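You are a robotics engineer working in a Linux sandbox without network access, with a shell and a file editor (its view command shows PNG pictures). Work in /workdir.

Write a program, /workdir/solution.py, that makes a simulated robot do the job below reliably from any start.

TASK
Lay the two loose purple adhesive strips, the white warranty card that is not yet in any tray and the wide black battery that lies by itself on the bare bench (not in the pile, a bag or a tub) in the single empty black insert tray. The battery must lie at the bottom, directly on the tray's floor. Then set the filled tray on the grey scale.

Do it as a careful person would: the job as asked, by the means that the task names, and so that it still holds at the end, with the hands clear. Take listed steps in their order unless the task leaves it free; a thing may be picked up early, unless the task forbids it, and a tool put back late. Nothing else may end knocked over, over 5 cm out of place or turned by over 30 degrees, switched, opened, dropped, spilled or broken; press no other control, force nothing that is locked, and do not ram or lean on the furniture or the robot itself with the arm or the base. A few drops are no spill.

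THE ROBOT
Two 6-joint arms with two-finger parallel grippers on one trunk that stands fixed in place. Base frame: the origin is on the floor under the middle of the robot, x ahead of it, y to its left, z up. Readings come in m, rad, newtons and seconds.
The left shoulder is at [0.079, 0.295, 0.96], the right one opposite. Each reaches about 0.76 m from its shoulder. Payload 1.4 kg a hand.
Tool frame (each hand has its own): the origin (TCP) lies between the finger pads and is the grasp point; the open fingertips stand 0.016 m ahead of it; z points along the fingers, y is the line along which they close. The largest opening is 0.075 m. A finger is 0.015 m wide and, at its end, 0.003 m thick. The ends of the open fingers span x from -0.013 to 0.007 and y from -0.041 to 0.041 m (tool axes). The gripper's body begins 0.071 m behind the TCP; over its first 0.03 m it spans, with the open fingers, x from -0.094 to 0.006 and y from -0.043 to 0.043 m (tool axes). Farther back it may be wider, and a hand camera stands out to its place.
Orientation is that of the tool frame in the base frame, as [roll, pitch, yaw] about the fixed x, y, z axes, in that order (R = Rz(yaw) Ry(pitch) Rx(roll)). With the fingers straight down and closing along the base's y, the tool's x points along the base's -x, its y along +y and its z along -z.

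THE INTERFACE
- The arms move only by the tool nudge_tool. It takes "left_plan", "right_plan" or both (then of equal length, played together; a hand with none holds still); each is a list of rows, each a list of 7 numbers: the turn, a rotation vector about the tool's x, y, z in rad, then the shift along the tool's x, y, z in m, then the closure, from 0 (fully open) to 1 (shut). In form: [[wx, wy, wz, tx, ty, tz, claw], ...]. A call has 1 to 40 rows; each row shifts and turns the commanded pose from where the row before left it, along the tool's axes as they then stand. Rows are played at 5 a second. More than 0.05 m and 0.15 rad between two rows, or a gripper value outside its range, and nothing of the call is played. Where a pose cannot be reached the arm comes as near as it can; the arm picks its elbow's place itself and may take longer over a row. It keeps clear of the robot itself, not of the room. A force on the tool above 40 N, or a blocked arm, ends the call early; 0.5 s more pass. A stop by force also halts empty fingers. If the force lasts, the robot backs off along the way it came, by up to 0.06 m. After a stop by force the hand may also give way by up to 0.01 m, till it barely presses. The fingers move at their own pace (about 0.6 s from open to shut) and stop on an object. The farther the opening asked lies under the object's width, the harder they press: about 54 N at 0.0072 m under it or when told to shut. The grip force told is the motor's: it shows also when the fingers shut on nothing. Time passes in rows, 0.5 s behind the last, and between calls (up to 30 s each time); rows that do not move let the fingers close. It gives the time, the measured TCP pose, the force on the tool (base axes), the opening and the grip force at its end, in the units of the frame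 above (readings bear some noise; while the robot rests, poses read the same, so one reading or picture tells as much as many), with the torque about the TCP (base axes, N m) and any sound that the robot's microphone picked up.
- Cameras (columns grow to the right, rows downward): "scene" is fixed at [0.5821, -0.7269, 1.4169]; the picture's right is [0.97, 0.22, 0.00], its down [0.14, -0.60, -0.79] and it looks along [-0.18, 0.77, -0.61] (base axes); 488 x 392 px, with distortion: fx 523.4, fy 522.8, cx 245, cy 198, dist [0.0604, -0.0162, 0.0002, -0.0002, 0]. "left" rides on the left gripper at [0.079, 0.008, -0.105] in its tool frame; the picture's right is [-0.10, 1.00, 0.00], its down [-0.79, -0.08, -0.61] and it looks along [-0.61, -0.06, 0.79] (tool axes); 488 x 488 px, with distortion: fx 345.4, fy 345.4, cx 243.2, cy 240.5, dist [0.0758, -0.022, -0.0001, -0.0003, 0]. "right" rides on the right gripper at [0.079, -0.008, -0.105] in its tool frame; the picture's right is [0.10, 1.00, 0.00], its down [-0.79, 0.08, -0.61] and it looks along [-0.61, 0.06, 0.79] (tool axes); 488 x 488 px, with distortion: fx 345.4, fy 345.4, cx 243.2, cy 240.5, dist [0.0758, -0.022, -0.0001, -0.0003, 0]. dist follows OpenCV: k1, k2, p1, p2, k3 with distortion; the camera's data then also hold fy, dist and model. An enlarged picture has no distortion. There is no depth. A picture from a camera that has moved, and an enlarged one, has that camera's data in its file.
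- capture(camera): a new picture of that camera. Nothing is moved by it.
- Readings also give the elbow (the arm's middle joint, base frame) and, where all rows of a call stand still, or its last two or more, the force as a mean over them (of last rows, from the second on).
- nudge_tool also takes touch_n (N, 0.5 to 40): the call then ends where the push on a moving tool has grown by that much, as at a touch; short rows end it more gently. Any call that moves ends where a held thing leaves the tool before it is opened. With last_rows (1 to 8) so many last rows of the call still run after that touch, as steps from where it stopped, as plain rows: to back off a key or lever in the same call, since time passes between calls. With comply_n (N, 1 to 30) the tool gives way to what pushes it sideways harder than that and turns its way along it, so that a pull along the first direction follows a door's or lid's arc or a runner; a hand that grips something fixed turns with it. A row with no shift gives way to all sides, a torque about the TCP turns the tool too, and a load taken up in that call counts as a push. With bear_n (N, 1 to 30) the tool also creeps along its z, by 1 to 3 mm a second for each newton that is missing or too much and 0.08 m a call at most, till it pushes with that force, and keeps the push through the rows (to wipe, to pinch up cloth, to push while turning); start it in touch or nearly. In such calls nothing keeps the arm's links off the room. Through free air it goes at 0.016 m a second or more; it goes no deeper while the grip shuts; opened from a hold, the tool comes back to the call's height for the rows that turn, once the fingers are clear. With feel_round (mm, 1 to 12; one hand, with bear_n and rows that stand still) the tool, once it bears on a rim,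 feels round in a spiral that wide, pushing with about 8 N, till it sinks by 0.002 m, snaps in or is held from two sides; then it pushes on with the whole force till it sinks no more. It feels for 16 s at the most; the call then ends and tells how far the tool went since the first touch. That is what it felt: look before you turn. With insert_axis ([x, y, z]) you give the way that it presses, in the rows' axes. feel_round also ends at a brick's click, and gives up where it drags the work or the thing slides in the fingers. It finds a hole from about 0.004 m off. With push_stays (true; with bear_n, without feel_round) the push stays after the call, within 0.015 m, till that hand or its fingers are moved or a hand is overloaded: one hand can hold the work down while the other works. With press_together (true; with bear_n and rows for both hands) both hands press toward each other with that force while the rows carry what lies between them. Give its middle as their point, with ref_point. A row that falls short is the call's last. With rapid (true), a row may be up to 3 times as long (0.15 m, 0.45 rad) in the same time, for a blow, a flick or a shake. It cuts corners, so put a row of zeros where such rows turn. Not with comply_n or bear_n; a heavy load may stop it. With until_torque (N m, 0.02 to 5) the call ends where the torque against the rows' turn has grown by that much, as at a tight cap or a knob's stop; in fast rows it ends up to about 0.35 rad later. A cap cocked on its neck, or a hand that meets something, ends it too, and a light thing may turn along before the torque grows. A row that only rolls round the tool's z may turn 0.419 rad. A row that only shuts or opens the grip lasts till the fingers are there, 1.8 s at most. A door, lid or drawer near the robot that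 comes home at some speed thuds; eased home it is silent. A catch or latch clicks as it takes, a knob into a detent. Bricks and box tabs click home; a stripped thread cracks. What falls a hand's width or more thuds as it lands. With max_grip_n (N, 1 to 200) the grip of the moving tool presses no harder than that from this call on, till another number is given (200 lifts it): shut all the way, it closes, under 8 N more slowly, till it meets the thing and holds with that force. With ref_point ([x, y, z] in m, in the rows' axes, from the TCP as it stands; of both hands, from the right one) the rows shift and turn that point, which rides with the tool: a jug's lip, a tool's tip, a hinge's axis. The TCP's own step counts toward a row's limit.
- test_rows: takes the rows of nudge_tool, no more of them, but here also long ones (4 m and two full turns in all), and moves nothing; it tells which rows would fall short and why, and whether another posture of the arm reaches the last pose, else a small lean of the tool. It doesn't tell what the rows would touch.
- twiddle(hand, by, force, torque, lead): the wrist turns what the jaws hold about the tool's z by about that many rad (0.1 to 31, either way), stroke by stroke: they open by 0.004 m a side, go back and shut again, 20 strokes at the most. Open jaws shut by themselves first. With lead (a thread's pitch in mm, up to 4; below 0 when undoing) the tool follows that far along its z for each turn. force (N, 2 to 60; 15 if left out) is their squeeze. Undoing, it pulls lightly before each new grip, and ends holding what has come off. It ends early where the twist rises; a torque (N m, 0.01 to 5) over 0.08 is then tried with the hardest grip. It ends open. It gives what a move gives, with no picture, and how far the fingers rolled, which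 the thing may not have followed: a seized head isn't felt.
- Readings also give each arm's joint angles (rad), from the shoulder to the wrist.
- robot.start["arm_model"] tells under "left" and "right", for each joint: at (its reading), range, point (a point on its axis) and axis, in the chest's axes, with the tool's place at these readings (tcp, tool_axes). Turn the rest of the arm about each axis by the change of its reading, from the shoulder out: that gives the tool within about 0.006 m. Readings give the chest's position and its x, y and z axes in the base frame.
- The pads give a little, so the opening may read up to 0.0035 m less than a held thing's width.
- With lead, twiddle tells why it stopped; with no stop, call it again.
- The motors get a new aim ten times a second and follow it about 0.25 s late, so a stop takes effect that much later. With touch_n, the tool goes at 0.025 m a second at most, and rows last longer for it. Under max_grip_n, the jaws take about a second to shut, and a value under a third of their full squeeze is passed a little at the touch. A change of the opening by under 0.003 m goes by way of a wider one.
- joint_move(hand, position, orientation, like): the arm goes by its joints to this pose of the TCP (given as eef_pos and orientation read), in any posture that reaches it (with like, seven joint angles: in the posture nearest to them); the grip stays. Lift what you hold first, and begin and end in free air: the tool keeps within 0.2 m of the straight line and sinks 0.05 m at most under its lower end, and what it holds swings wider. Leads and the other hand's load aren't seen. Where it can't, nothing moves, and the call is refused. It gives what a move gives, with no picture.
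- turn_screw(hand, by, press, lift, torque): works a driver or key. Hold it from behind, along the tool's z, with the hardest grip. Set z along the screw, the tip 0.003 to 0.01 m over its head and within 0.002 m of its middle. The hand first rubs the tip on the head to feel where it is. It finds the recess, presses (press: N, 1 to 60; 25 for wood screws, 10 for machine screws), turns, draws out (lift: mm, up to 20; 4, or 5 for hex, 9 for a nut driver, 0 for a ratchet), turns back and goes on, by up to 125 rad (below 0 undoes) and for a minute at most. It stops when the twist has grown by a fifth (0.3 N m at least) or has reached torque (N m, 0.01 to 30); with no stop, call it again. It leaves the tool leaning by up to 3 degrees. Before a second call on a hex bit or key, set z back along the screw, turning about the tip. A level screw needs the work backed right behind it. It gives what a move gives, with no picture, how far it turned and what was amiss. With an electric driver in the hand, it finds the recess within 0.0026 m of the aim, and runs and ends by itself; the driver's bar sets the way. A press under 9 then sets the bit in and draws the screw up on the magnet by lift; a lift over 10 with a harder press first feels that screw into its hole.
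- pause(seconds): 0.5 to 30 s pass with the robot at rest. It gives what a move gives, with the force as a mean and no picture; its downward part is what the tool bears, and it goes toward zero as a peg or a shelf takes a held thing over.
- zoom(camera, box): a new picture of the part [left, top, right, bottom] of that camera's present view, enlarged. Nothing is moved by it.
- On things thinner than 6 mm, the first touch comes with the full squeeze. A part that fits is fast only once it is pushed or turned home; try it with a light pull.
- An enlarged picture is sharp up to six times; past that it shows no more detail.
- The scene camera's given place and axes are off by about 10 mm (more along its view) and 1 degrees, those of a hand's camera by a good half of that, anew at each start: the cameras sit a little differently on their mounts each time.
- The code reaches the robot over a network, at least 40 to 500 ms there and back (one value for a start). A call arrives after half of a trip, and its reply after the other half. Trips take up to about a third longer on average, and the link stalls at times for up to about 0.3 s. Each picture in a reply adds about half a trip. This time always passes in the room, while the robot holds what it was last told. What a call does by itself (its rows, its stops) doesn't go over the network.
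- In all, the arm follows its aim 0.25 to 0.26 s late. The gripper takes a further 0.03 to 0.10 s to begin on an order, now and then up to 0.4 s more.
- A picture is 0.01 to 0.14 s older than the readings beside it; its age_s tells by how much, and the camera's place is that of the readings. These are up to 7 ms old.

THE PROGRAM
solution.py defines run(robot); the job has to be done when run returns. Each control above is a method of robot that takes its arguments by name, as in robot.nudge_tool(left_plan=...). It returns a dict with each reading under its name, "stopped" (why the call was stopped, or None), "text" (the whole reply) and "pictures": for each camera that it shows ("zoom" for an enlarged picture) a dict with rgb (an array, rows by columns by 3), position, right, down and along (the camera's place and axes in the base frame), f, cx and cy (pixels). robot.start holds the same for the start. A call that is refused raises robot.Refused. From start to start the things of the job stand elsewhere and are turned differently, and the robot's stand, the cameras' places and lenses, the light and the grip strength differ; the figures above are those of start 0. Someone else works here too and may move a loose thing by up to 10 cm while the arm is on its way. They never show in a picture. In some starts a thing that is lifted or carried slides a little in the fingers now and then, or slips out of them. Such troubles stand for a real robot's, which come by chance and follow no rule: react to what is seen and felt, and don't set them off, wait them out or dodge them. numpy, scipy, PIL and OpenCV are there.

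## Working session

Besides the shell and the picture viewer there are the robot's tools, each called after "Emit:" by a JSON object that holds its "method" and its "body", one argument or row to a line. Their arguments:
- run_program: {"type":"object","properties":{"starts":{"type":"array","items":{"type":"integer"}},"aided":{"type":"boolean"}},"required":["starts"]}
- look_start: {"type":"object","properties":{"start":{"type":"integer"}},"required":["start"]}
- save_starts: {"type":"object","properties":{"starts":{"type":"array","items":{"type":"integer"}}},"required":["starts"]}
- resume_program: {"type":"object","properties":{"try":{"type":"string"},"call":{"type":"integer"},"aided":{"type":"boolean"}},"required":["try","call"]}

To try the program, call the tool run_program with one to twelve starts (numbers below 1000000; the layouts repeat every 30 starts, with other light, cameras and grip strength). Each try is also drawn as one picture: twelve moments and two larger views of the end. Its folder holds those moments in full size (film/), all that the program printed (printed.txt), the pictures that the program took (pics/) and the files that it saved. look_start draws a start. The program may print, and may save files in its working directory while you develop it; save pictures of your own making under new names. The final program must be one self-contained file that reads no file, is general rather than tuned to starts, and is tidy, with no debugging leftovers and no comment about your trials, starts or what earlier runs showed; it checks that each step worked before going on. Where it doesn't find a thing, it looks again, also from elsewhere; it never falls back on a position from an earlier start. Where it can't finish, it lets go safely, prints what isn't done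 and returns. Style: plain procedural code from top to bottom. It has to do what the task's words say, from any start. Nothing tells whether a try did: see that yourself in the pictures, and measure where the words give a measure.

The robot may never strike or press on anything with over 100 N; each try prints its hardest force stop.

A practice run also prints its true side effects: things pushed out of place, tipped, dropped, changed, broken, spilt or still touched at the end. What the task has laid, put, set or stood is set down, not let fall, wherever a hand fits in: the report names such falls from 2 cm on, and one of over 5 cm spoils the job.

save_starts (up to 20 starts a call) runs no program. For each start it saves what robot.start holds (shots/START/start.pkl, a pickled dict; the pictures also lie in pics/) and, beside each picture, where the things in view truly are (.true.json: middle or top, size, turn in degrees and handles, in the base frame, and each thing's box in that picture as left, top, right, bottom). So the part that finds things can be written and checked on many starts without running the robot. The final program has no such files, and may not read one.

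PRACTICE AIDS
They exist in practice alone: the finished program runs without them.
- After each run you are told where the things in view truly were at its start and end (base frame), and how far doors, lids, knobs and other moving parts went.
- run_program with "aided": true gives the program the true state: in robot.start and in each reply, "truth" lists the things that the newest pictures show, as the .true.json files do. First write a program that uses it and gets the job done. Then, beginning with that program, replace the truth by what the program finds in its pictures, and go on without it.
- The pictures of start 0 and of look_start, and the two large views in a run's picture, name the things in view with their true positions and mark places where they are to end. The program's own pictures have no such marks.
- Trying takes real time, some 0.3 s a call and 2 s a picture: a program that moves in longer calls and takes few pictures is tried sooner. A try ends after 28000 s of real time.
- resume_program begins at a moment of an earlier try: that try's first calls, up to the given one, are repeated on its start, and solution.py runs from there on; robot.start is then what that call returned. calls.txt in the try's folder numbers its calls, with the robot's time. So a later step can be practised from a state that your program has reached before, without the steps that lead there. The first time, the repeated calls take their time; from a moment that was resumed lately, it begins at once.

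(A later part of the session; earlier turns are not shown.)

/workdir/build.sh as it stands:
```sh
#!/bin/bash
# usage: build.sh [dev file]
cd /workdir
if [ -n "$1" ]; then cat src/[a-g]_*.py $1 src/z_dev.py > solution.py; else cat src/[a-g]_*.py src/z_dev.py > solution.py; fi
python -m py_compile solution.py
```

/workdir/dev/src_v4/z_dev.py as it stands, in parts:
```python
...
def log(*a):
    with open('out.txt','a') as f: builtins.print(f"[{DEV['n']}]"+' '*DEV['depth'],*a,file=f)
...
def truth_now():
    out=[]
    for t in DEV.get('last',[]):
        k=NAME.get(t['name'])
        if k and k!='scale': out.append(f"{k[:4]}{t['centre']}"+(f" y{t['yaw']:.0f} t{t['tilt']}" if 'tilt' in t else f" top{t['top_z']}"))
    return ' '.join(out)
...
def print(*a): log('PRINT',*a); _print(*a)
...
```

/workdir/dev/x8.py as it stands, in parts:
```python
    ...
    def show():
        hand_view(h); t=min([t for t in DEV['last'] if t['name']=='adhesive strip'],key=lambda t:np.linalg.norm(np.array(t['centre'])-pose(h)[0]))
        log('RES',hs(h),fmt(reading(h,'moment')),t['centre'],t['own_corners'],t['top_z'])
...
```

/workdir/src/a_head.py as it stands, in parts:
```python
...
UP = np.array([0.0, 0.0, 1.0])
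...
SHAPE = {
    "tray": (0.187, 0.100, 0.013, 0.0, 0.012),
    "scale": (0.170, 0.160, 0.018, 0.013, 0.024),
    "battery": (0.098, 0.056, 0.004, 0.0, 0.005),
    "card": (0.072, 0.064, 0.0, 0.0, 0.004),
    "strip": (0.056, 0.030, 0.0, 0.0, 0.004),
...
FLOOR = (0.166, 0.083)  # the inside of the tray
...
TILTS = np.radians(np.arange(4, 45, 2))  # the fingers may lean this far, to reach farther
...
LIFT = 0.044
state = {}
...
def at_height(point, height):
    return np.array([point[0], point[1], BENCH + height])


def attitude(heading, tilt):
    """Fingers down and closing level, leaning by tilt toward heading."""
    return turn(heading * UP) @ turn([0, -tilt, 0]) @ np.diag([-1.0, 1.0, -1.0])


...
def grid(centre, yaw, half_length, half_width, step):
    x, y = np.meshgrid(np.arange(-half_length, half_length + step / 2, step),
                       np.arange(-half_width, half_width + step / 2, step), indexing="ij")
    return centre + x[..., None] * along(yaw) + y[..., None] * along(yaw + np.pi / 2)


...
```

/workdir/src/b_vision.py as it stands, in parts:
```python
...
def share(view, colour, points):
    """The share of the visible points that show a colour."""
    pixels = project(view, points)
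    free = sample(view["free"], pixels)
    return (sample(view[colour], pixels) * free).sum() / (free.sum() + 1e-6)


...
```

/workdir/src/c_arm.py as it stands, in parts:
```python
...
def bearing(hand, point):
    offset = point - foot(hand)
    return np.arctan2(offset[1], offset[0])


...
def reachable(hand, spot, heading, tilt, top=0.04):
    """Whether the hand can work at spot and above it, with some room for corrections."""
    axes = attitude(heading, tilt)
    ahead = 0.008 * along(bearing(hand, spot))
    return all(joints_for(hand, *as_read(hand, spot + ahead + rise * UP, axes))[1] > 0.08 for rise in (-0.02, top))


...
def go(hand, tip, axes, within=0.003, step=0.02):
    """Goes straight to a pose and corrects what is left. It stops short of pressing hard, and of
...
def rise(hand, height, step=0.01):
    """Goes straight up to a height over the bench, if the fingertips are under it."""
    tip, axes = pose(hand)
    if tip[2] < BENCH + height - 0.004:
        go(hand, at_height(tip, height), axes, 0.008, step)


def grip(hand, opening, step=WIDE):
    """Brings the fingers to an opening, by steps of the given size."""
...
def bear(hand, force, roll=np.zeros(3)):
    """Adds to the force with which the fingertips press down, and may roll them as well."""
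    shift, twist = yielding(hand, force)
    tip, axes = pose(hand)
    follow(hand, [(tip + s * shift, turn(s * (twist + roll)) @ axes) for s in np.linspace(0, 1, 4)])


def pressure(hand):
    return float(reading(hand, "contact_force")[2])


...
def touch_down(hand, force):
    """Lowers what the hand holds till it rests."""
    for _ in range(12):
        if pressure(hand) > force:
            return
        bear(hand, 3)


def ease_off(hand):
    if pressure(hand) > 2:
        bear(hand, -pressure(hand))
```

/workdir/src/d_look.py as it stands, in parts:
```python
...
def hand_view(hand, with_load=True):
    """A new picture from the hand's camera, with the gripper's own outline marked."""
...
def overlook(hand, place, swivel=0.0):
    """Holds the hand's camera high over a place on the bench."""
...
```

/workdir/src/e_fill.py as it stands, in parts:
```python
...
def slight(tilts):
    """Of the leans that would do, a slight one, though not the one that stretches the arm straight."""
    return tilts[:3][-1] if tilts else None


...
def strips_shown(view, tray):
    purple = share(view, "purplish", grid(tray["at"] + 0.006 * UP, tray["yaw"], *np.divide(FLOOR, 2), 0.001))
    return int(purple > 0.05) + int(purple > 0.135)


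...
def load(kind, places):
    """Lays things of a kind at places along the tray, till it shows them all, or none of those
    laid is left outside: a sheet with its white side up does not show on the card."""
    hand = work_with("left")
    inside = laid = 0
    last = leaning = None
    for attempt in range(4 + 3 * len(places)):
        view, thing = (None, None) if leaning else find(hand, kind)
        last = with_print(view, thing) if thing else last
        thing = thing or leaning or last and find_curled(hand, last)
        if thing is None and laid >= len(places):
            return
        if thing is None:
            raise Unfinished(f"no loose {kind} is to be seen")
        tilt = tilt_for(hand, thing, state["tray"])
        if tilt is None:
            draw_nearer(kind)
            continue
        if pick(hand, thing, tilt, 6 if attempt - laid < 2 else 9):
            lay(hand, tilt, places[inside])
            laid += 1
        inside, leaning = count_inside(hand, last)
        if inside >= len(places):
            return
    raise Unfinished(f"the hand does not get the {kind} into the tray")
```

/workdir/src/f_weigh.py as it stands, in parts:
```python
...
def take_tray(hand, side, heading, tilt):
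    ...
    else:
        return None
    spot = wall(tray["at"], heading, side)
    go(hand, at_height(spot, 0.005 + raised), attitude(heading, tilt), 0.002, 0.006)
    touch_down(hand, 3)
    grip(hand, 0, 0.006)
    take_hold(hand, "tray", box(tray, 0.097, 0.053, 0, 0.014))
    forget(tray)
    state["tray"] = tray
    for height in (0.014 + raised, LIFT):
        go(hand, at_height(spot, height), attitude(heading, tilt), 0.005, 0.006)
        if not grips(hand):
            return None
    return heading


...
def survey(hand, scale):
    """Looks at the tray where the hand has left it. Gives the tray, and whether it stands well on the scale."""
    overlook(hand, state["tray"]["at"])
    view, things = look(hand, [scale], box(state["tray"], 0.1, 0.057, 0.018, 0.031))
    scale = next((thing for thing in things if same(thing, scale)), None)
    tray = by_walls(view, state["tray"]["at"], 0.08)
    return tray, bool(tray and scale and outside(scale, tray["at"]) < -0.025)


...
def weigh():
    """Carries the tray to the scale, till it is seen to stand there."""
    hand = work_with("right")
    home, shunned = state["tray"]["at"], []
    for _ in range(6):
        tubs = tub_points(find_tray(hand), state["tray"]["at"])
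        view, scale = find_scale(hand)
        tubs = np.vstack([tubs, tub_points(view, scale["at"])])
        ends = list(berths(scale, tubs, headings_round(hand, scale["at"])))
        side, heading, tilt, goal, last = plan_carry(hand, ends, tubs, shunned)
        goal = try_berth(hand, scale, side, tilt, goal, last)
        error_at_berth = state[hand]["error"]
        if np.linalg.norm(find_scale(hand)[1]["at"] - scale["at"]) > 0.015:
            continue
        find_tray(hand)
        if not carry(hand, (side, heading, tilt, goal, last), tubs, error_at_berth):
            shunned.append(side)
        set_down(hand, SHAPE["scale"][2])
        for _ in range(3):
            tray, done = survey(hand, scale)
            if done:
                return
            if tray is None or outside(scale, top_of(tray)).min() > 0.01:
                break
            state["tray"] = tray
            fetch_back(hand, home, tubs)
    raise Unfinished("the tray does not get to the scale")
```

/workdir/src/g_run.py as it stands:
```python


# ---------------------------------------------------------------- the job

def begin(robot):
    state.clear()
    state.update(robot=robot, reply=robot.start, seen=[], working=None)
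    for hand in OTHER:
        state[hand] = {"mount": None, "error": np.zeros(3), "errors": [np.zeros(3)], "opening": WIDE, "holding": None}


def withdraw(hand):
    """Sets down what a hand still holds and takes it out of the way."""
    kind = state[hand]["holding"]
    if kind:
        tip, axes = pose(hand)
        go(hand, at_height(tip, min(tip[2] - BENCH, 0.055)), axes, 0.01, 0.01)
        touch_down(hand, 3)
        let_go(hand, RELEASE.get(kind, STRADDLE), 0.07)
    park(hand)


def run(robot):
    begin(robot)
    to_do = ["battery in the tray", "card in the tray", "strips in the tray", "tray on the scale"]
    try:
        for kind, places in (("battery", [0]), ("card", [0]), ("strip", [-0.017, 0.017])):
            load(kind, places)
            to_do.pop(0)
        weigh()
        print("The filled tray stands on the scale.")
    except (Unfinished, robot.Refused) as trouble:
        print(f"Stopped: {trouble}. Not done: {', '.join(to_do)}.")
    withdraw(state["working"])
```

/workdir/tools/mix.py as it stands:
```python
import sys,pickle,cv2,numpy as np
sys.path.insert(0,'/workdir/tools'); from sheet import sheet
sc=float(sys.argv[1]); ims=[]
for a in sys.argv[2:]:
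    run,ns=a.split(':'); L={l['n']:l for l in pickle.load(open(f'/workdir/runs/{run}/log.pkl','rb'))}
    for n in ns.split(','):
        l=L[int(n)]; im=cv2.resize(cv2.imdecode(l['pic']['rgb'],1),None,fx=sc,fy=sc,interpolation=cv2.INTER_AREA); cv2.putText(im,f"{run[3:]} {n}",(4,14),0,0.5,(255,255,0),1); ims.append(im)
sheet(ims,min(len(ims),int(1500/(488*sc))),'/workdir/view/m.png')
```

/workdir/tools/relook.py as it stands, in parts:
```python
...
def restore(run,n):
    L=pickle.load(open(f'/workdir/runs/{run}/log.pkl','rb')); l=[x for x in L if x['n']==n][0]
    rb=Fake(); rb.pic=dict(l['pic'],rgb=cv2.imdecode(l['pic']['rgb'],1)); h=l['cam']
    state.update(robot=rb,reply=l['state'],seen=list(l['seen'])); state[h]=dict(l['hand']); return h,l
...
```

```bash
cd /workdir && cat tools/relook.py | head -40; cat src/b_vision.py
```

```text
import pickle,sys
exec(open('/workdir/solution.py').read().split('# ================= development')[0])
sys.path.insert(0,'/workdir/tools'); from sheet import sheet
np.set_printoptions(precision=3,suppress=True,linewidth=200)
class Fake:
    def capture(self,camera): return {'pictures':{camera:self.pic}}
def restore(run,n):
    L=pickle.load(open(f'/workdir/runs/{run}/log.pkl','rb')); l=[x for x in L if x['n']==n][0]
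    rb=Fake(); rb.pic=dict(l['pic'],rgb=cv2.imdecode(l['pic']['rgb'],1)); h=l['cam']
    state.update(robot=rb,reply=l['state'],seen=list(l['seen'])); state[h]=dict(l['hand']); return h,l
if __name__=='__main__':
    ims=[]
    for n in sys.argv[2:]:
        h,l=restore(*((n.split(":")[0],int(n.split(":")[1])) if ":" in n else (sys.argv[1],int(n)))); v=hand_view(h); tip,_=pose(h)
        im=(v['rgb']*(0.6+0.7*v['free'][...,None])).clip(0,255).astype(np.uint8)
        for kind in SHAPE:
            for c in candidates(v,kind,tip,0.08+tip[2]-BENCH+SHAPE[kind][0]/2,LEAST[kind]-0.2):
                if kind=='scale': c=face_button(v,c)
                ch,(f,)=fit(v,tip,[c]); print(n,kind,c['at'][:2],round(np.degrees(c['yaw'])),round(c['score'],2),'fit',np.degrees(ch[:2]),round(ch[2]*1000,1),round(f['match'],2),round(f['shown'],2),f.get('button',''))
                if c['score']>LEAST[kind]:
                    for p in project(leaned(v,tip,ch),placed(f,silhouette(f,v['eye'])[0])): cv2.circle(im,tuple(int(x) for x in p.clip(-99,999)),1,(255,0,0),-1)
        ims.append(im)
    sheet(ims,min(3,len(ims)),'/workdir/view/m.png')


# ---------------------------------------------------------------- pictures

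def greenness(rgb):
    return (rgb[..., 1] - np.maximum(rgb[..., 0], rgb[..., 2])) / (rgb[..., 1] + 20)


def ramp(value, low, high):
    return np.clip((value - low) / (high - low), 0, 1)


def view_of(picture):
    """A picture with its camera, and how much each pixel looks like the bench or a thing."""
    rgb = picture["rgb"].astype(np.float32)
    soft = cv2.GaussianBlur(rgb, (0, 0), 0.8)
    green = ramp(greenness(soft), 0.06, 0.17)
    level = np.median(soft[..., 1][green > 0.9]) if (green > 0.9).sum() > 500 else 85.0
    low, high = soft.min(-1), soft.max(-1)
    over_green = (soft[..., ::2] - soft[..., 1:2]) / (soft[..., 1:2] + 20)
    purple = ramp(over_green.min(-1), 0.04, 0.12)
    white = ramp(cv2.dilate(low, np.ones((3, 3))) / level, 1.2, 1.5) * ramp(low / (high + 1), 0.55, 0.7)
    vivid = (1 - green) * (1 - purple) * ramp(high - low, 60, 90)
    plain = (1 - green) * (1 - purple) - vivid
    return {
        "rgb": rgb,
        "eye": np.array(picture["position"], float),
        "axes": np.array([picture["right"], picture["down"], picture["along"]], float).T,
        "focal": np.array([picture["f"], picture.get("fy", picture["f"])]),
        "centre": np.array([picture["cx"], picture["cy"]]),
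        "bend": picture.get("dist", (0, 0))[:2],
        "free": np.ones(green.shape, np.float32),
        "green": green,
        "purple": purple,
        "purplish": ramp(over_green.mean(-1), 0.08, 0.16),
        "vivid": vivid,
        "dark": (1 - green) * ramp(high / level, 1.35, 0.75),
        "tray": 1 - green - vivid,
        "battery": plain * (1 - 0.2 * white),
        "scale": plain * ramp(low / (high + 1), 0.55, 0.7) * ramp(high / level, 0.7, 1.0),
        "card": white * (1 - purple),
        "strip": np.maximum(purple, white),
    }


def bulge(view, flat):
    square = np.minimum((flat ** 2).sum(-1, keepdims=True), 2.0)
    return 1 + view["bend"][0] * square + view["bend"][1] * square ** 2


def project(view, points):
    seen = (points - view["eye"]) @ view["axes"]
    flat = seen[..., :2] / np.maximum(seen[..., 2:], 1e-4)
    return flat * bulge(view, flat) * view["focal"] + view["centre"]


def ray(view, pixel):
    flat = bent = (pixel - view["centre"]) / view["focal"]
    for _ in range(5):
        flat = bent / bulge(view, flat)
    return view["axes"] @ np.r_[flat, 1.0]


def sample(image, pixels):
    """The image at a 2-D array of pixel places; zero beyond its border."""
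    pixels = np.clip(pixels, -9, 9999).astype(np.float32)
    return cv2.remap(image.astype(np.float32), pixels[..., 0], pixels[..., 1], cv2.INTER_LINEAR)


def hide(view, corners):
    """Marks the part of a view that a convex body covers."""
    pixels = project(view, corners).clip(-3000, 3000).astype(np.int32)
    hull = cv2.convexHull(pixels)
    cv2.fillConvexPoly(view["free"], hull, 0)
    cv2.polylines(view["free"], [hull], True, 0, 9)


def share(view, colour, points):
    """The share of the visible points that show a colour."""
    pixels = project(view, points)
    free = sample(view["free"], pixels)
    return (sample(view[colour], pixels) * free).sum() / (free.sum() + 1e-6)


# ---------------------------------------------------------------- finding things

def dark_rim(view, tray):
    points = top_of(tray)
    return share(view, "dark", points[None, outside(tray, points) > -0.014] + 0.007 * UP)


def candidates(view, kind, centre, radius, least):
    """Rectangles of a thing's size and colour with green bench round them, best first.
    Less of it need be in view where it lies as it was last seen."""
    length, width, height, under, _ = SHAPE[kind]
    step = 0.002 if length < 0.1 else 0.003
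    half = round((radius + length / 2 + 0.012) / step)
    points = grid(at_height(centre, (height + under) / 2), 0, half * step, half * step, step)
    pixels = project(view, points)
    reach = points - view["eye"]
    free = sample(view["free"], pixels) * (-reach[..., 2] > 0.4 * np.linalg.norm(reach, axis=-1))
    layers = np.dstack([sample(view[kind], pixels) * free, sample(view["green"], pixels) * free, free])

    def total(image, margin):
        size = [int((side + 2 * margin) / step / 2) * 2 + 1 for side in (width, length)]
        return cv2.boxFilter(image, -1, size, normalize=False, borderType=cv2.BORDER_CONSTANT), size[0] * size[1]

    known = [(thing["yaw"], ramp(np.linalg.norm(points[..., :2] - thing["at"][:2], axis=-1), 0.035, 0))
             for thing in state["seen"] if thing["kind"] == kind][:3]
    best = np.zeros(free.shape, np.float32)
    best_yaw = np.zeros(free.shape, np.float32)
    slack = 0.002 + length / 60
    for degrees in range(0, 180, 4):
        matrix = cv2.getRotationMatrix2D((half, half), -degrees, 1)
        turned = cv2.warpAffine(layers.astype(np.float32), matrix, free.shape)
        inner = total(turned, -slack / 2)[0]
        (near, near_area), (far, far_area) = total(turned, slack), total(turned, slack + 0.006)
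        ring = far - near
        both = np.dstack([inner[..., 0] / (inner[..., 2] + 3) * ring[..., 1] / (ring[..., 2] + 1),
                          ring[..., 2] / (far_area - near_area)])
        score, visible = cv2.split(cv2.warpAffine(both, matrix, free.shape, flags=cv2.WARP_INVERSE_MAP | cv2.INTER_LINEAR))
        expected = np.zeros(free.shape)
        for yaw, nearness in known:
            if abs(wrapped(np.radians(degrees) - yaw, np.pi)) < 0.2:
                expected = np.maximum(expected, nearness)
        score *= ramp(visible + 0.25 * (expected > 0), 0.4, 0.55) * (0.9 + 0.1 * visible) * (1 + 0.1 * expected)
        best_yaw[score > best] = np.radians(degrees)
        best = np.maximum(best, score)
    best[np.linalg.norm(points[..., :2] - centre[:2], axis=-1) > radius] = 0
    found = []
    while best.max() > least and len(found) < 3:
        index = np.unravel_index(best.argmax(), best.shape)
        thing = {"kind": kind, "at": at_height(points[index], 0), "yaw": float(best_yaw[index]),
                 "score": float(best[index])}
        found.append(thing)
        best[outside(thing, points) < width / 4] = 0
    return [thing for thing in found if kind != "tray" or dark_rim(view, thing) > 0.15]


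def silhouette(thing, eye):
    """Points on the straight sides of a thing's outline as seen from eye, and their normals."""
    length, width, height, under, corner = SHAPE[thing["kind"]]
    inset = FLANGE if thing["kind"] == "tray" else 0
    eye = local(thing, eye)
    points, normals = [], []
    for side in range(4):
        normal, tangent = along(side * np.pi / 2), along((side + 1) * np.pi / 2)
        out, span = (width / 2, length / 2) if side % 2 else (length / 2, width / 2)
        upper = (out - inset - eye @ normal) / (eye[2] - height) > (out - eye @ normal) / (eye[2] - under)
        middle = normal * (out - inset) + height * UP if upper else normal * out + under * UP
        for offset in np.linspace(corner - span, span - corner, int(np.clip(span / 0.002, 8, 25))):
            points.append(middle + offset * tangent)
            normals.append(normal)
    return np.array(points), np.array(normals)


def edges(view, thing, model, reach):
    """Searches across a thing's outline for the place where its colour ends. Gives for each
    point whether that was found, whether it is in view, its pixel and the way across."""
    points, normals = model
    pixels = project(view, placed(thing, points))
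    tangent = project(view, placed(thing, points + 1e-3 * np.cross(normals, UP))) - pixels
    across = tangent[:, ::-1] * [1, -1] / (np.linalg.norm(tangent, axis=1, keepdims=True) + 1e-9)
    across *= np.sign(((project(view, placed(thing, points + 1e-3 * normals)) - pixels) * across).sum(1))[:, None]
    steps = np.arange(-reach - 4, reach + 4.1, 0.5)
    lines = pixels[:, None] + steps[:, None] * across[:, None]
    window = np.lib.stride_tricks.sliding_window_view
    alike = window(sample(view[thing["kind"]], lines), 17, axis=1)
    free = window(sample(view["free"], lines), 17, axis=1).min(-1) > 0.99
    fall = (alike[..., :7].mean(-1) - alike[..., 10:].mean(-1)) * free
    best = (fall - 0.3 * np.abs(steps[8:-8]) / reach).argmax(1)
    rows = np.arange(len(points))
    piece = window(sample(view["rgb"], lines), 17, axis=1)[rows, best]
    inner, change = piece[..., :3].mean(-1), piece[..., -3:].mean(-1) - piece[..., :3].mean(-1)
    mix = np.einsum("nck,nc->nk", piece - inner[..., None], change) / ((change ** 2).sum(1)[:, None] + 1e-6)
    offset = steps[best + 8] + 0.5 * (8.5 - mix.clip(0, 1).sum(1))
    return fall[rows, best] > 0.45, free[:, free.shape[1] // 2], pixels + offset[:, None] * across, across


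def leaned(view, pivot, change):
    """The view after its camera is tipped about pivot and raised."""
    tip = turn([change[0], change[1], 0])
    return dict(view, eye=pivot + tip @ (view["eye"] - pivot) + change[2] * UP, axes=tip @ view["axes"])


def fit_outlines(view, pivot, things, reaches):
    """Fits the outlines of things, and with them the camera's lean and height over the bench."""
    first = np.r_[0, 0, 0, np.ravel([[*thing["at"][:2], thing["yaw"]] for thing in things])]
    spread = np.r_[0.03, 0.03, 0.005, [0.01, 0.01, 0.2] * len(things)]
    models = [silhouette(thing, view["eye"]) for thing in things]

    def moved(x):
        return [dict(thing, at=at_height(own, 0), yaw=own[2]) for thing, own in zip(things, x[3:].reshape(-1, 3))]

    def gaps(x):
        camera = leaned(view, pivot, x)
        return [((project(camera, placed(thing, model[0])) - pixels) * across).sum(1) * found
                for thing, model, (found, _, pixels, across) in zip(moved(x), models, seen)]

    def misfit(x):
        soft = max(1.0, reach / 4)
        return np.r_[soft * np.arcsinh(np.concatenate(gaps(x)) / soft), (x - first) / spread]

    x = first
    for reach in reaches:
        seen = [edges(leaned(view, pivot, x), thing, model, min(reach, round(250 * SHAPE[thing["kind"]][0])))
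                for thing, model in zip(moved(x), models)]
        x = least_squares(misfit, x, x_scale=spread, max_nfev=20).x
    fitted = moved(x)
    for thing, gap, (found, shown, _, _) in zip(fitted, gaps(x), seen):
        thing["match"] = (found & shown & (np.abs(gap) < 1.5)).sum() / max(shown.sum(), 12)
        thing["shown"] = shown.mean()
    return x[:3], fitted


def merit(change, fitted):
    """A fit is the better, the more of the outlines it matches and the less the camera has to lean for it."""
    return np.mean([thing["match"] for thing in fitted]) - 2 * np.linalg.norm(change[:2])


def fit(view, pivot, things):
    """Fits by a wide search. As that is drawn off by what touches a thing, a poor fit is tried anew from close by."""
    fits = [fit_outlines(view, pivot, things, (45, 18, 9, 5, 3))]
    if min(thing["match"] for thing in fits[0][1]) < 0.8:
        fits.append(fit_outlines(view, pivot, things, (12, 7, 5, 3)))
    return max(fits, key=lambda result: merit(*result))


def face_front(view, pivot, scale):
    """Turns a sighting of the scale by quarter turns till its dark digits and button are in front."""
    change, (fitted,) = fit(view, pivot, [scale])

    def darkness(quarters):
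        turned = dict(fitted, yaw=fitted["yaw"] + quarters * np.pi / 2)
        front = grid(placed(turned, [0.059, 0.02, BUTTON[2]]), turned["yaw"], 0.014, 0.042, 0.001)
        pixels = project(leaned(view, pivot, change), front)
        light = sample(view["rgb"][..., 1], pixels)
        free = sample(view["free"], pixels) > 0.99
        return ((light < 0.7 * np.percentile(light, 75)) * free * (1 - sample(view["green"], pixels))).mean()

    second, best = sorted((darkness(quarters), quarters) for quarters in range(4))[-2:]
    return dict(scale, yaw=scale["yaw"] + best[1] * np.pi / 2, faced=best[0] > 0.02 + 1.5 * second[0])


def fine_print(view, points):
    """What is printed on a grid of points, as if seen from straight above."""
    pixels = project(view, points)
    free = sample(view["free"], pixels)
    light = np.log(sample(view["rgb"][..., 1], pixels) + 30) * free
    sharp, dull = (cv2.GaussianBlur(light, (0, 0), s) / (cv2.GaussianBlur(free, (0, 0), s) + 1e-3) for s in (0.7, 2))
    return np.tanh(20 * (sharp - dull) * free)


def with_print(view, thing):
    """A thing together with what is printed on it, by millimetres."""
    length, width, height = SHAPE[thing["kind"]][:3]
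    margin = 0.003 if thing["kind"] == "card" else -0.003
    points = grid(at_height(thing["at"], height), thing["yaw"], length / 2 + margin, width / 2 + margin, 0.001)
    return dict(thing, print=fine_print(view, points))


def by_print(view, thing, centre, reach):
    """The place within reach of centre that is most like a thing's print, or None."""
    half = round(1000 * reach) + len(thing["print"]) // 2
    grain = np.random.default_rng(0).normal(0, 0.2, (2 * half + 1, 2 * half + 1)).astype(np.float32)
    sightings = []
    for height in (0.005, 0.013):
        whole = fine_print(view, grid(at_height(centre, height), 0, half / 1000, half / 1000, 0.001))
        for degrees in range(0, 360, 2):
            turned = cv2.warpAffine(whole, cv2.getRotationMatrix2D((half, half), -degrees, 1), whole.shape)
            scores = cv2.matchTemplate(turned + grain, thing["print"], cv2.TM_CCOEFF_NORMED)
            _, score, _, corner = cv2.minMaxLoc(scores)
            frame = {"at": at_height(centre, 0), "yaw": np.radians(degrees)}
            middle = (corner[::-1] + np.array(thing["print"].shape) // 2 - half) / 1000
            sightings.append(dict(thing, at=placed(frame, [*middle, 0]), yaw=frame["yaw"], score=score, askew=True))
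    best = max(sightings, key=lambda sighting: sighting["score"])
    return best if best["score"] > (0.5 if thing["kind"] == "strip" else 0.42) else None


def by_walls(view, centre, reach):
    """The tray within reach of centre, known by its dark walls whatever it stands on, or None."""
    points = grid(at_height(centre, 0.025), 0, reach + 0.11, reach + 0.11, 0.002)
    pixels = project(view, points)
    dark = (sample(view["dark"], pixels) - 0.4) * sample(view["free"], pixels)
    sightings = []
    for yaw in np.radians(np.arange(0, 180, 3)):
        tray = {"kind": "tray", "at": points[55, 55], "yaw": yaw, "askew": True}
        distance = outside(tray, points[:111, :111])
        walls, beyond = np.abs(distance + 0.006) < 0.006, np.abs(distance - 0.006) < 0.005
        pattern = (walls / walls.sum() - beyond / beyond.sum()).astype(np.float32)
        _, score, _, (column, row) = cv2.minMaxLoc(cv2.matchTemplate(dark, pattern, cv2.TM_CCORR))
        sightings.append(dict(tray, at=at_height(points[row + 55, column + 55], 0), score=score))
    best = max(sightings, key=lambda sighting: sighting["score"])
    return best if best["score"] > 0.21 else None


def overhang(view, tray):
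    """The points of a sheet that lies over the tray's rim or close by it, beyond the floor."""
    points = grid(tray["at"] + 0.01 * UP, tray["yaw"], 0.2, 0.15, 0.001)
    distance = outside(tray, points)
    sheet = sample(view["strip"] * view["free"], project(view, points)) > 0.5
    sheet = cv2.morphologyEx(sheet.astype(np.uint8), cv2.MORPH_CLOSE, np.ones((3, 3))) * (distance > -RIM)
    count, labels = cv2.connectedComponents(cv2.morphologyEx(sheet, cv2.MORPH_OPEN, np.ones((9, 9))))
    for label in range(1, count):
        blob = labels == label
        if distance[blob].min() < 0.015 and 150 < blob.sum() < 6000:
            return points[blob]
    return None
```

```bash
cd /workdir && cat > tools/kept.py <<'E'
import sys,glob,re
sys.argv=sys.argv[:1]+sys.argv[1:]
exec(open('/workdir/tools/relook.py').read().split("if __name__")[0])
for f in sorted(glob.glob('/workdir/runs/04[17]_start*/out.txt')):
    run=f.split('/')[-2]; t=open(f).read()
    m=re.findall(r'\[(\d+)\]\s*< survey \(right\) = \(<tray (\S+),(\S+) y(-?\d+)',t)
    if not m: continue
    n,x,y,yaw=m[-1]
    h,l=restore(run,int(n)); v=hand_view(h)
    tray={'kind':'tray','at':at_height([float(x),float(y)],0.018),'yaw':np.radians(float(yaw))}
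    s=share(v,"purplish",grid(tray["at"] + 0.006 * UP, tray["yaw"], *np.divide(FLOOR, 2), 0.001))
    b=re.findall(r'\[(\d+)\]\s*< find\s+= \(view <tray (\S+),(\S+) y(-?\d+)',t)
    b=[q for q in b if int(q[0])<int(n)][-1]
    h,l=restore(run,int(b[0])); v=hand_view(h)
    tray={'kind':'tray','at':at_height([float(b[1]),float(b[2])],0.0),'yaw':np.radians(float(b[3]))}
    s0=share(v,"purplish",grid(tray["at"] + 0.006 * UP, tray["yaw"], *np.divide(FLOOR, 2), 0.001))
    print(run,'before %.3f after %.3f'%(s0,s))
E
python tools/kept.py
```

```text
041_start30 before 0.190 after 0.191
041_start36 before 0.188 after 0.193
041_start38 before 0.162 after 0.179
041_start41 before 0.181 after 0.198
041_start42 before 0.197 after 0.203
041_start43 before 0.166 after 0.193
041_start44 before 0.141 after 0.156
041_start45 before 0.172 after 0.177
041_start46 before 0.180 after 0.205
041_start47 before 0.167 after 0.215
041_start48 before 0.163 after 0.204
041_start49 before 0.191 after 0.208
047_start50 before 0.184 after 0.209
047_start51 before 0.191 after 0.218
047_start52 before 0.092 after 0.103
047_start53 before 0.181 after 0.199
047_start54 before 0.176 after 0.196
047_start55 before 0.166 after 0.193
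047_start56 before 0.180 after 0.072
047_start57 before 0.202 after 0.216
047_start58 before 0.187 after 0.203
047_start59 before 0.182 after 0.239
047_start63 before 0.174 after 0.206
047_start64 before 0.192 after 0.185
```

```bash
cd /workdir && tail -8 runs/047_start56/out.txt | cut -c1-330; python tools/mix.py 1.5 047_start56:274
```

```text
        TRUTH batt[0.63, -0.319, 0.782] y-26 t0 stri[0.649, -0.316, 0.789] top0.793 stri[0.625, -0.303, 0.797] top0.811 card[0.631, -0.309, 0.788] top0.797 tray[0.638, -0.32, 0.785] y-26 t0
[274]  < look (right R) = (view (<scale 0.652,-0.313 y224 s0.73 m0.97 v0.3>)) lean=[ 1.4 -0.1] sag=0.1 h=151
[274]  < by_walls ([0.654,-0.305,0.760] 0.080) = <tray 0.642,-0.313 y159 s0.65 m0.00 v0.0> 
[274]  < survey (right) = (<tray 0.642,-0.313 y159 s0.65 m0.00 v0.0> True) 
[274] < weigh  = None 
        TRUTH batt[0.63, -0.319, 0.782] y-26 t0 stri[0.649, -0.316, 0.789] top0.793 stri[0.625, -0.303, 0.797] top0.811 card[0.631, -0.309, 0.788] top0.797 tray[0.638, -0.32, 0.785] y-26 t0
[274] PRINT The filled tray stands on the scale.
[275] END cpu 40 batt[0.63, -0.319, 0.782] y-26 t0 stri[0.649, -0.316, 0.789] top0.793 stri[0.625, -0.303, 0.797] top0.811 card[0.631, -0.309, 0.788] top0.797 tray[0.638, -0.32, 0.785] y-26 t0
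```

View /workdir/view/m.png

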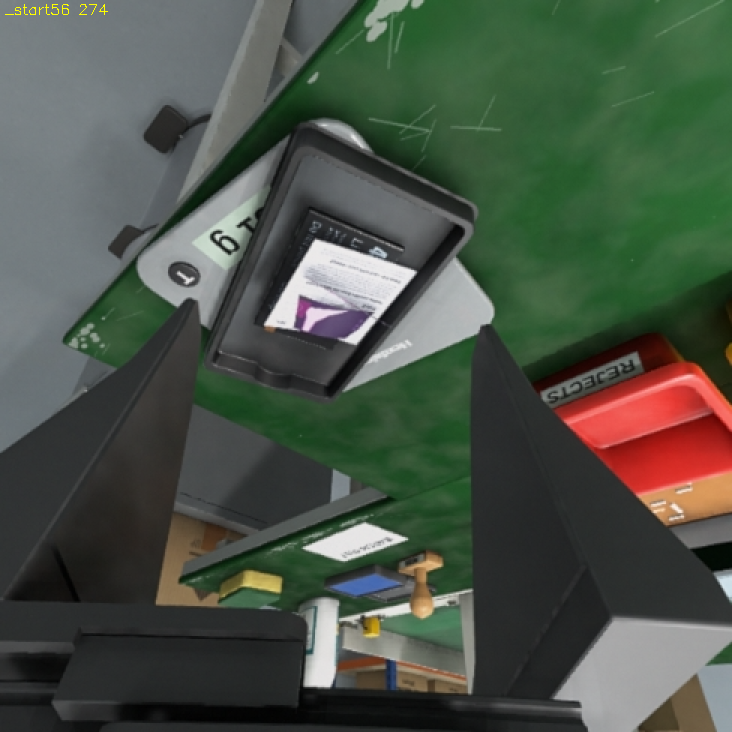

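```bash
cd /workdir && cat > dev/x21.py <<'E'
def run(robot):
    import pickle
    begin(robot)
    L=pickle.load(open('/workdir/runs/047_start56/log.pkl','rb')); l=[x for x in L if x['n']==274][0]
    state['right']=dict(l['hand']); state['seen']=list(l['seen']); state['working']='right'
    hand='right'
    spot=at_height([0.642,-0.313],0)
    heading=bearing(hand,spot)
    tilt = slight([tilt for tilt in TILTS if reachable(hand, spot+0.018*UP, heading, tilt)])
    axes=attitude(heading,tilt)
    grip(hand,0)
    go(hand,at_height(spot,0.06),axes,0.005); hand_view(hand); log(truth_now())
    go(hand,at_height(spot,0.03),axes,0.002,0.006)
    touch_down(hand,3); hand_view(hand); log(truth_now())
    ease_off(hand); rise(hand,0.07); hand_view(hand); log(truth_now())
    overlook(hand,spot); hand_view(hand); log(truth_now())
E
./build.sh dev/x21.py
```

```text
(no output)
```

Emit:
{"method": "resume_program", "body": {
  "try": "047_start56",
  "call": 274,
  "aided": true
}}

```text
start 56: the program ran to its end; ended at 507 s after 15 calls; force stops 0; side effects: none; picture: runs/051_start56/film.png
truly, at the start (base frame, m): wide battery middle [0.481, -0.056, 0.762], turned -45.0 degrees; insert top [0.359, 0.079, 0.762], turned -45.0 degrees; adhesive strip middle [0.534, 0.11, 0.76], its own corners [[0.503, 0.104, 0.76], [0.522, 0.081, 0.76], [0.565, 0.116, 0.76], [0.546, 0.139, 0.76]], 100% lying open; adhesive strip middle [0.569, 0.082, 0.76], its own corners [[0.54, 0.07, 0.76], [0.562, 0.051, 0.76], [0.599, 0.093, 0.76], [0.576, 0.113, 0.76]], 100% lying open; warranty card middle [0.488, 0.163, 0.76], its own corners [[0.44, 0.156, 0.76], [0.489, 0.115, 0.76], [0.535, 0.17, 0.76], [0.486, 0.211, 0.76]], 100% lying open; insert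 tray middle [0.361, 0.078, 0.767], turned -45.0 degrees; check scale middle [0.642, -0.319, 0.769], turned -52.0 degrees; phone battery middle [0.566, 0.37, 0.821], turned -173.0 degrees; phone battery middle [0.568, 0.37, 0.816], turned -170.0 degrees; phone battery middle [0.567, 0.366, 0.807], turned -165.0 degrees; phone battery middle [0.569, 0.369, 0.812], turned -169.0 degrees; phone battery middle [0.571, 0.367, 0.803], turned -164.0 degrees; phone battery middle [0.571, 0.363, 0.794], turned -156.0 degrees; phone battery middle [0.571, 0.367, 0.798], turned -163.0 degrees; phone battery middle [0.571, 0.361, 0.789], turned -157.0 degrees; phone battery middle [0.571, 0.359, 0.785], turned -157.0 degrees
truly, at the end (base frame, m): wide battery middle [0.631, -0.319, 0.782], turned -26.0 degrees; insert top [0.636, -0.319, 0.78], turned -26.0 degrees; adhesive strip middle [0.643, -0.316, 0.789], its own corners [[0.617, -0.335, 0.793], [0.644, -0.348, 0.791], [0.667, -0.299, 0.781], [0.641, -0.286, 0.783]], 100% lying open; adhesive strip middle [0.618, -0.304, 0.797], its own corners [[0.594, -0.322, 0.806], [0.612, -0.332, 0.784], [0.642, -0.285, 0.788], [0.625, -0.276, 0.811]], 81% lying open; warranty card middle [0.625, -0.31, 0.789], its own corners [[0.608, -0.265, 0.783], [0.578, -0.321, 0.794], [0.642, -0.354, 0.796], [0.671, -0.298, 0.785]], 100% lying open; insert tray middle [0.638, -0.32, 0.785], turned -26.0 degrees; check scale middle [0.642, -0.319, 0.769], turned -52.0 degrees; check scale tare button middle [0.625, -0.399, 0.779], slid to -0.0 (shut 0.0, open 0.002); front filled anti-static bag middle [0.237, 0.634, 0.764]; short battery middle [0.567, 0.421, 0.821], turned -81.0 degrees; phone battery middle [0.566, 0.37, 0.821], turned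 -173.0 degrees; phone battery middle [0.573, 0.403, 0.825], turned -89.0 degrees; short battery middle [0.564, 0.419, 0.807], turned -75.0 degrees; short battery middle [0.57, 0.422, 0.816], turned -81.0 degrees; phone battery middle [0.568, 0.37, 0.816], turned -170.0 degrees; short battery middle [0.572, 0.422, 0.812], turned -80.0 degrees
truly, parts that move: check scale tare button slides from 0 (shut) to 2 (open) mm: -0 at the start, -0 to -0 on the way, -0 at the end
```

```bash
cd /workdir && cp -r src dev/src_v5 && python - <<'E'
def sub(path, old, new):
    t=open(path).read(); assert t.count(old)==1,(path,old,t.count(old)); open(path,'w').write(t.replace(old,new))
sub('src/b_vision.py','''        score, visible = cv2.split(cv2.warpAffine(both, matrix, free.shape, flags=cv2.WARP_INVERSE_MAP | cv2.INTER_LINEAR))
''','''        back = cv2.warpAffine(both, matrix, free.shape, flags=cv2.WARP_INVERSE_MAP | cv2.INTER_LINEAR)
        score, visible = cv2.split(back)
''')
sub('src/f_weigh.py','''    state["tray"] = tray
    for height in (0.014 + raised, LIFT):
''','''    state["tray"] = tray
    bear(hand, -pressure(hand) - 2)  # unloads the soft joints, or the lift would drag the tray
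    for height in (0.014 + raised, LIFT):
''')
sub('src/f_weigh.py','''    """Looks at the tray where the hand has left it. Gives the tray, and whether it stands well on the scale."""
''','''    """Looks at the tray where the hand has left it. Gives the view, the tray, and whether it
    stands well on the scale."""
''')
sub('src/f_weigh.py','''    return tray, bool(tray and scale''','''    return view, tray, bool(tray and scale''')
sub('src/f_weigh.py','''    """Carries the tray to the scale, till it is seen to stand there."""
''','''    """Carries the tray to the scale, till it is seen to stand there. Gives how many strips then show in it."""
''')
sub('src/f_weigh.py','''            tray, done = survey(hand, scale)
            if done:
                return
''','''            view, tray, done = survey(hand, scale)
            if done:
                return strips_shown(view, dict(tray, at=at_height(tray["at"], SHAPE["scale"][2])))
''')
sub('src/e_fill.py','''    laid is left outside: a sheet with its white side up does not show on the card."""
''','''    laid is left outside: a sheet with its white side up does not show on the card. Gives how many show."""
''')
sub('src/e_fill.py','''        if thing is None and laid >= len(places):
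            return
''','''        if thing is None and laid >= len(places):
            print(f"No loose {kind} is left, though one does not show in the tray.")
            return inside
''')
sub('src/e_fill.py','''        if inside >= len(places):
            return
''','''        if inside >= len(places):
            return inside
''')
sub('src/g_run.py','''        for kind, places in (("battery", [0]), ("card", [0]), ("strip", [-0.017, 0.017])):
            load(kind, places)
            to_do.pop(0)
        weigh()
        print("The filled tray stands on the scale.")
''','''        for kind, places in (("battery", [0]), ("card", [0]), ("strip", [-0.017, 0.017])):
            shown = load(kind, places)
            to_do.pop(0)
        if weigh() < shown:
            print("The tray stands on the scale, but a strip no longer shows lying flat in it.")
        else:
            print("The filled tray stands on the scale.")
''')
E
./build.sh && awk 'length>120{print FILENAME": "FNR}' src/[a-g]*.py; cat tools/sum.py | head -60
```

```text
import sys,re,pickle,numpy as np,glob,os
# one line a run: counts, stops, true moves
for run in sys.argv[1:]:
    run=os.path.basename(run); txt=open(f'/workdir/runs/{run}/out.txt').read()
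    ev=[]
    for line in txt.split('\n'):
        m=re.match(r'\[(\d+)\] *(.*)',line)
        if not m: 
            if 'Unfinished' in line and 'raise' not in line or 'Error' in line: ev.append('!!'+line[-60:])
            continue
        n,r=m.groups()
        if r.startswith('> pick'): ev.append(re.search(r'<(\w)',r).group(1).upper()+n)
        elif r.startswith('< pick = False'): ev.append('miss')
        elif r.startswith('< by_print') or r.startswith('< by_walls'): ev.append(r[5]+(re.search(r' s([-\d.]+)',r.split('=')[1]).group(1)[1:] if '= <' in r else '-'))
        elif r.startswith('INJECT'): ev.append('INJ')
        elif r.startswith('> stroke'): ev.append(('DRAG' if 'True' in r else 'SWEEP')+n)
        elif r.startswith('> fetch_back'): ev.append('FETCH'+n)
        elif r.startswith('< find_curled'): ev.append('CURL'+n)
        elif r.startswith('PRINT'): ev.append('OK' if 'stands on' in r else '!!'+r[6:70])
        elif r.startswith('< press_evenly'):
            if ev and ev[-1]=='.': ev[-1]='re'
            else: ev.append('.')
        elif r.startswith('< count_inside'): ev.append('in'+re.search(r'= \(?(\d)',r).group(1))
        elif r.startswith('STOPPED'): ev.append('L' if 'held thing' in r else 'STOP'+n)
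        elif 'MISS' in r: ev.append('MISS'+n)
        elif r.startswith('< grips') and '= False' in r: ev.append('LOST'+n)
        elif r.startswith('> take_tray'): ev.append('T'+n)
        elif r.startswith('< find = (None'): ev.append('none'+n)
        elif r.startswith('> push_in') or r.startswith('> tidy'): ev.append('PUSH'+n)
        elif r.startswith('< survey'): ev.append('on'+('T' if 'True)' in r else 'F'))
        elif r.startswith('END'): ev.append('end'+n)
    L=pickle.load(open(f'/workdir/runs/{run}/log.pkl','rb')); last={}; out=[]; tilts=[]
    for l in L:
        hold=l['hand'].get('holding')
        for t in [t for t in l['truth'] or [] if 'centre' in t]:
            k=t['name']
            if k not in('insert tray','check scale','wide battery','warranty card') or t['centre'][1]>0.5: continue
            c=np.array(t['centre'])
            if k=='insert tray' and hold=='tray': tilts.append(f"{t['tilt']}/{(t['foot_top_z'][0]-.76)*1000:.0f}")
            if hold and (k.endswith(hold) or hold=='tray' and k!='check scale'): last.pop(k,None); continue
            if k in last and np.linalg.norm(c-last[k][1])>0.006 and l['cam']!='scene': out.append(f"{k.split()[-1]} {last[k][0]}->{l['n']} {((c-last[k][1])*1000).round().astype(int).tolist()}".replace(', ',','))
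            last[k]=(l['n'],c)
    print(run[4:],' '.join(e for e in ev if e!='.'),'| tilt',' '.join(tilts),'|','; '.join(out))
```

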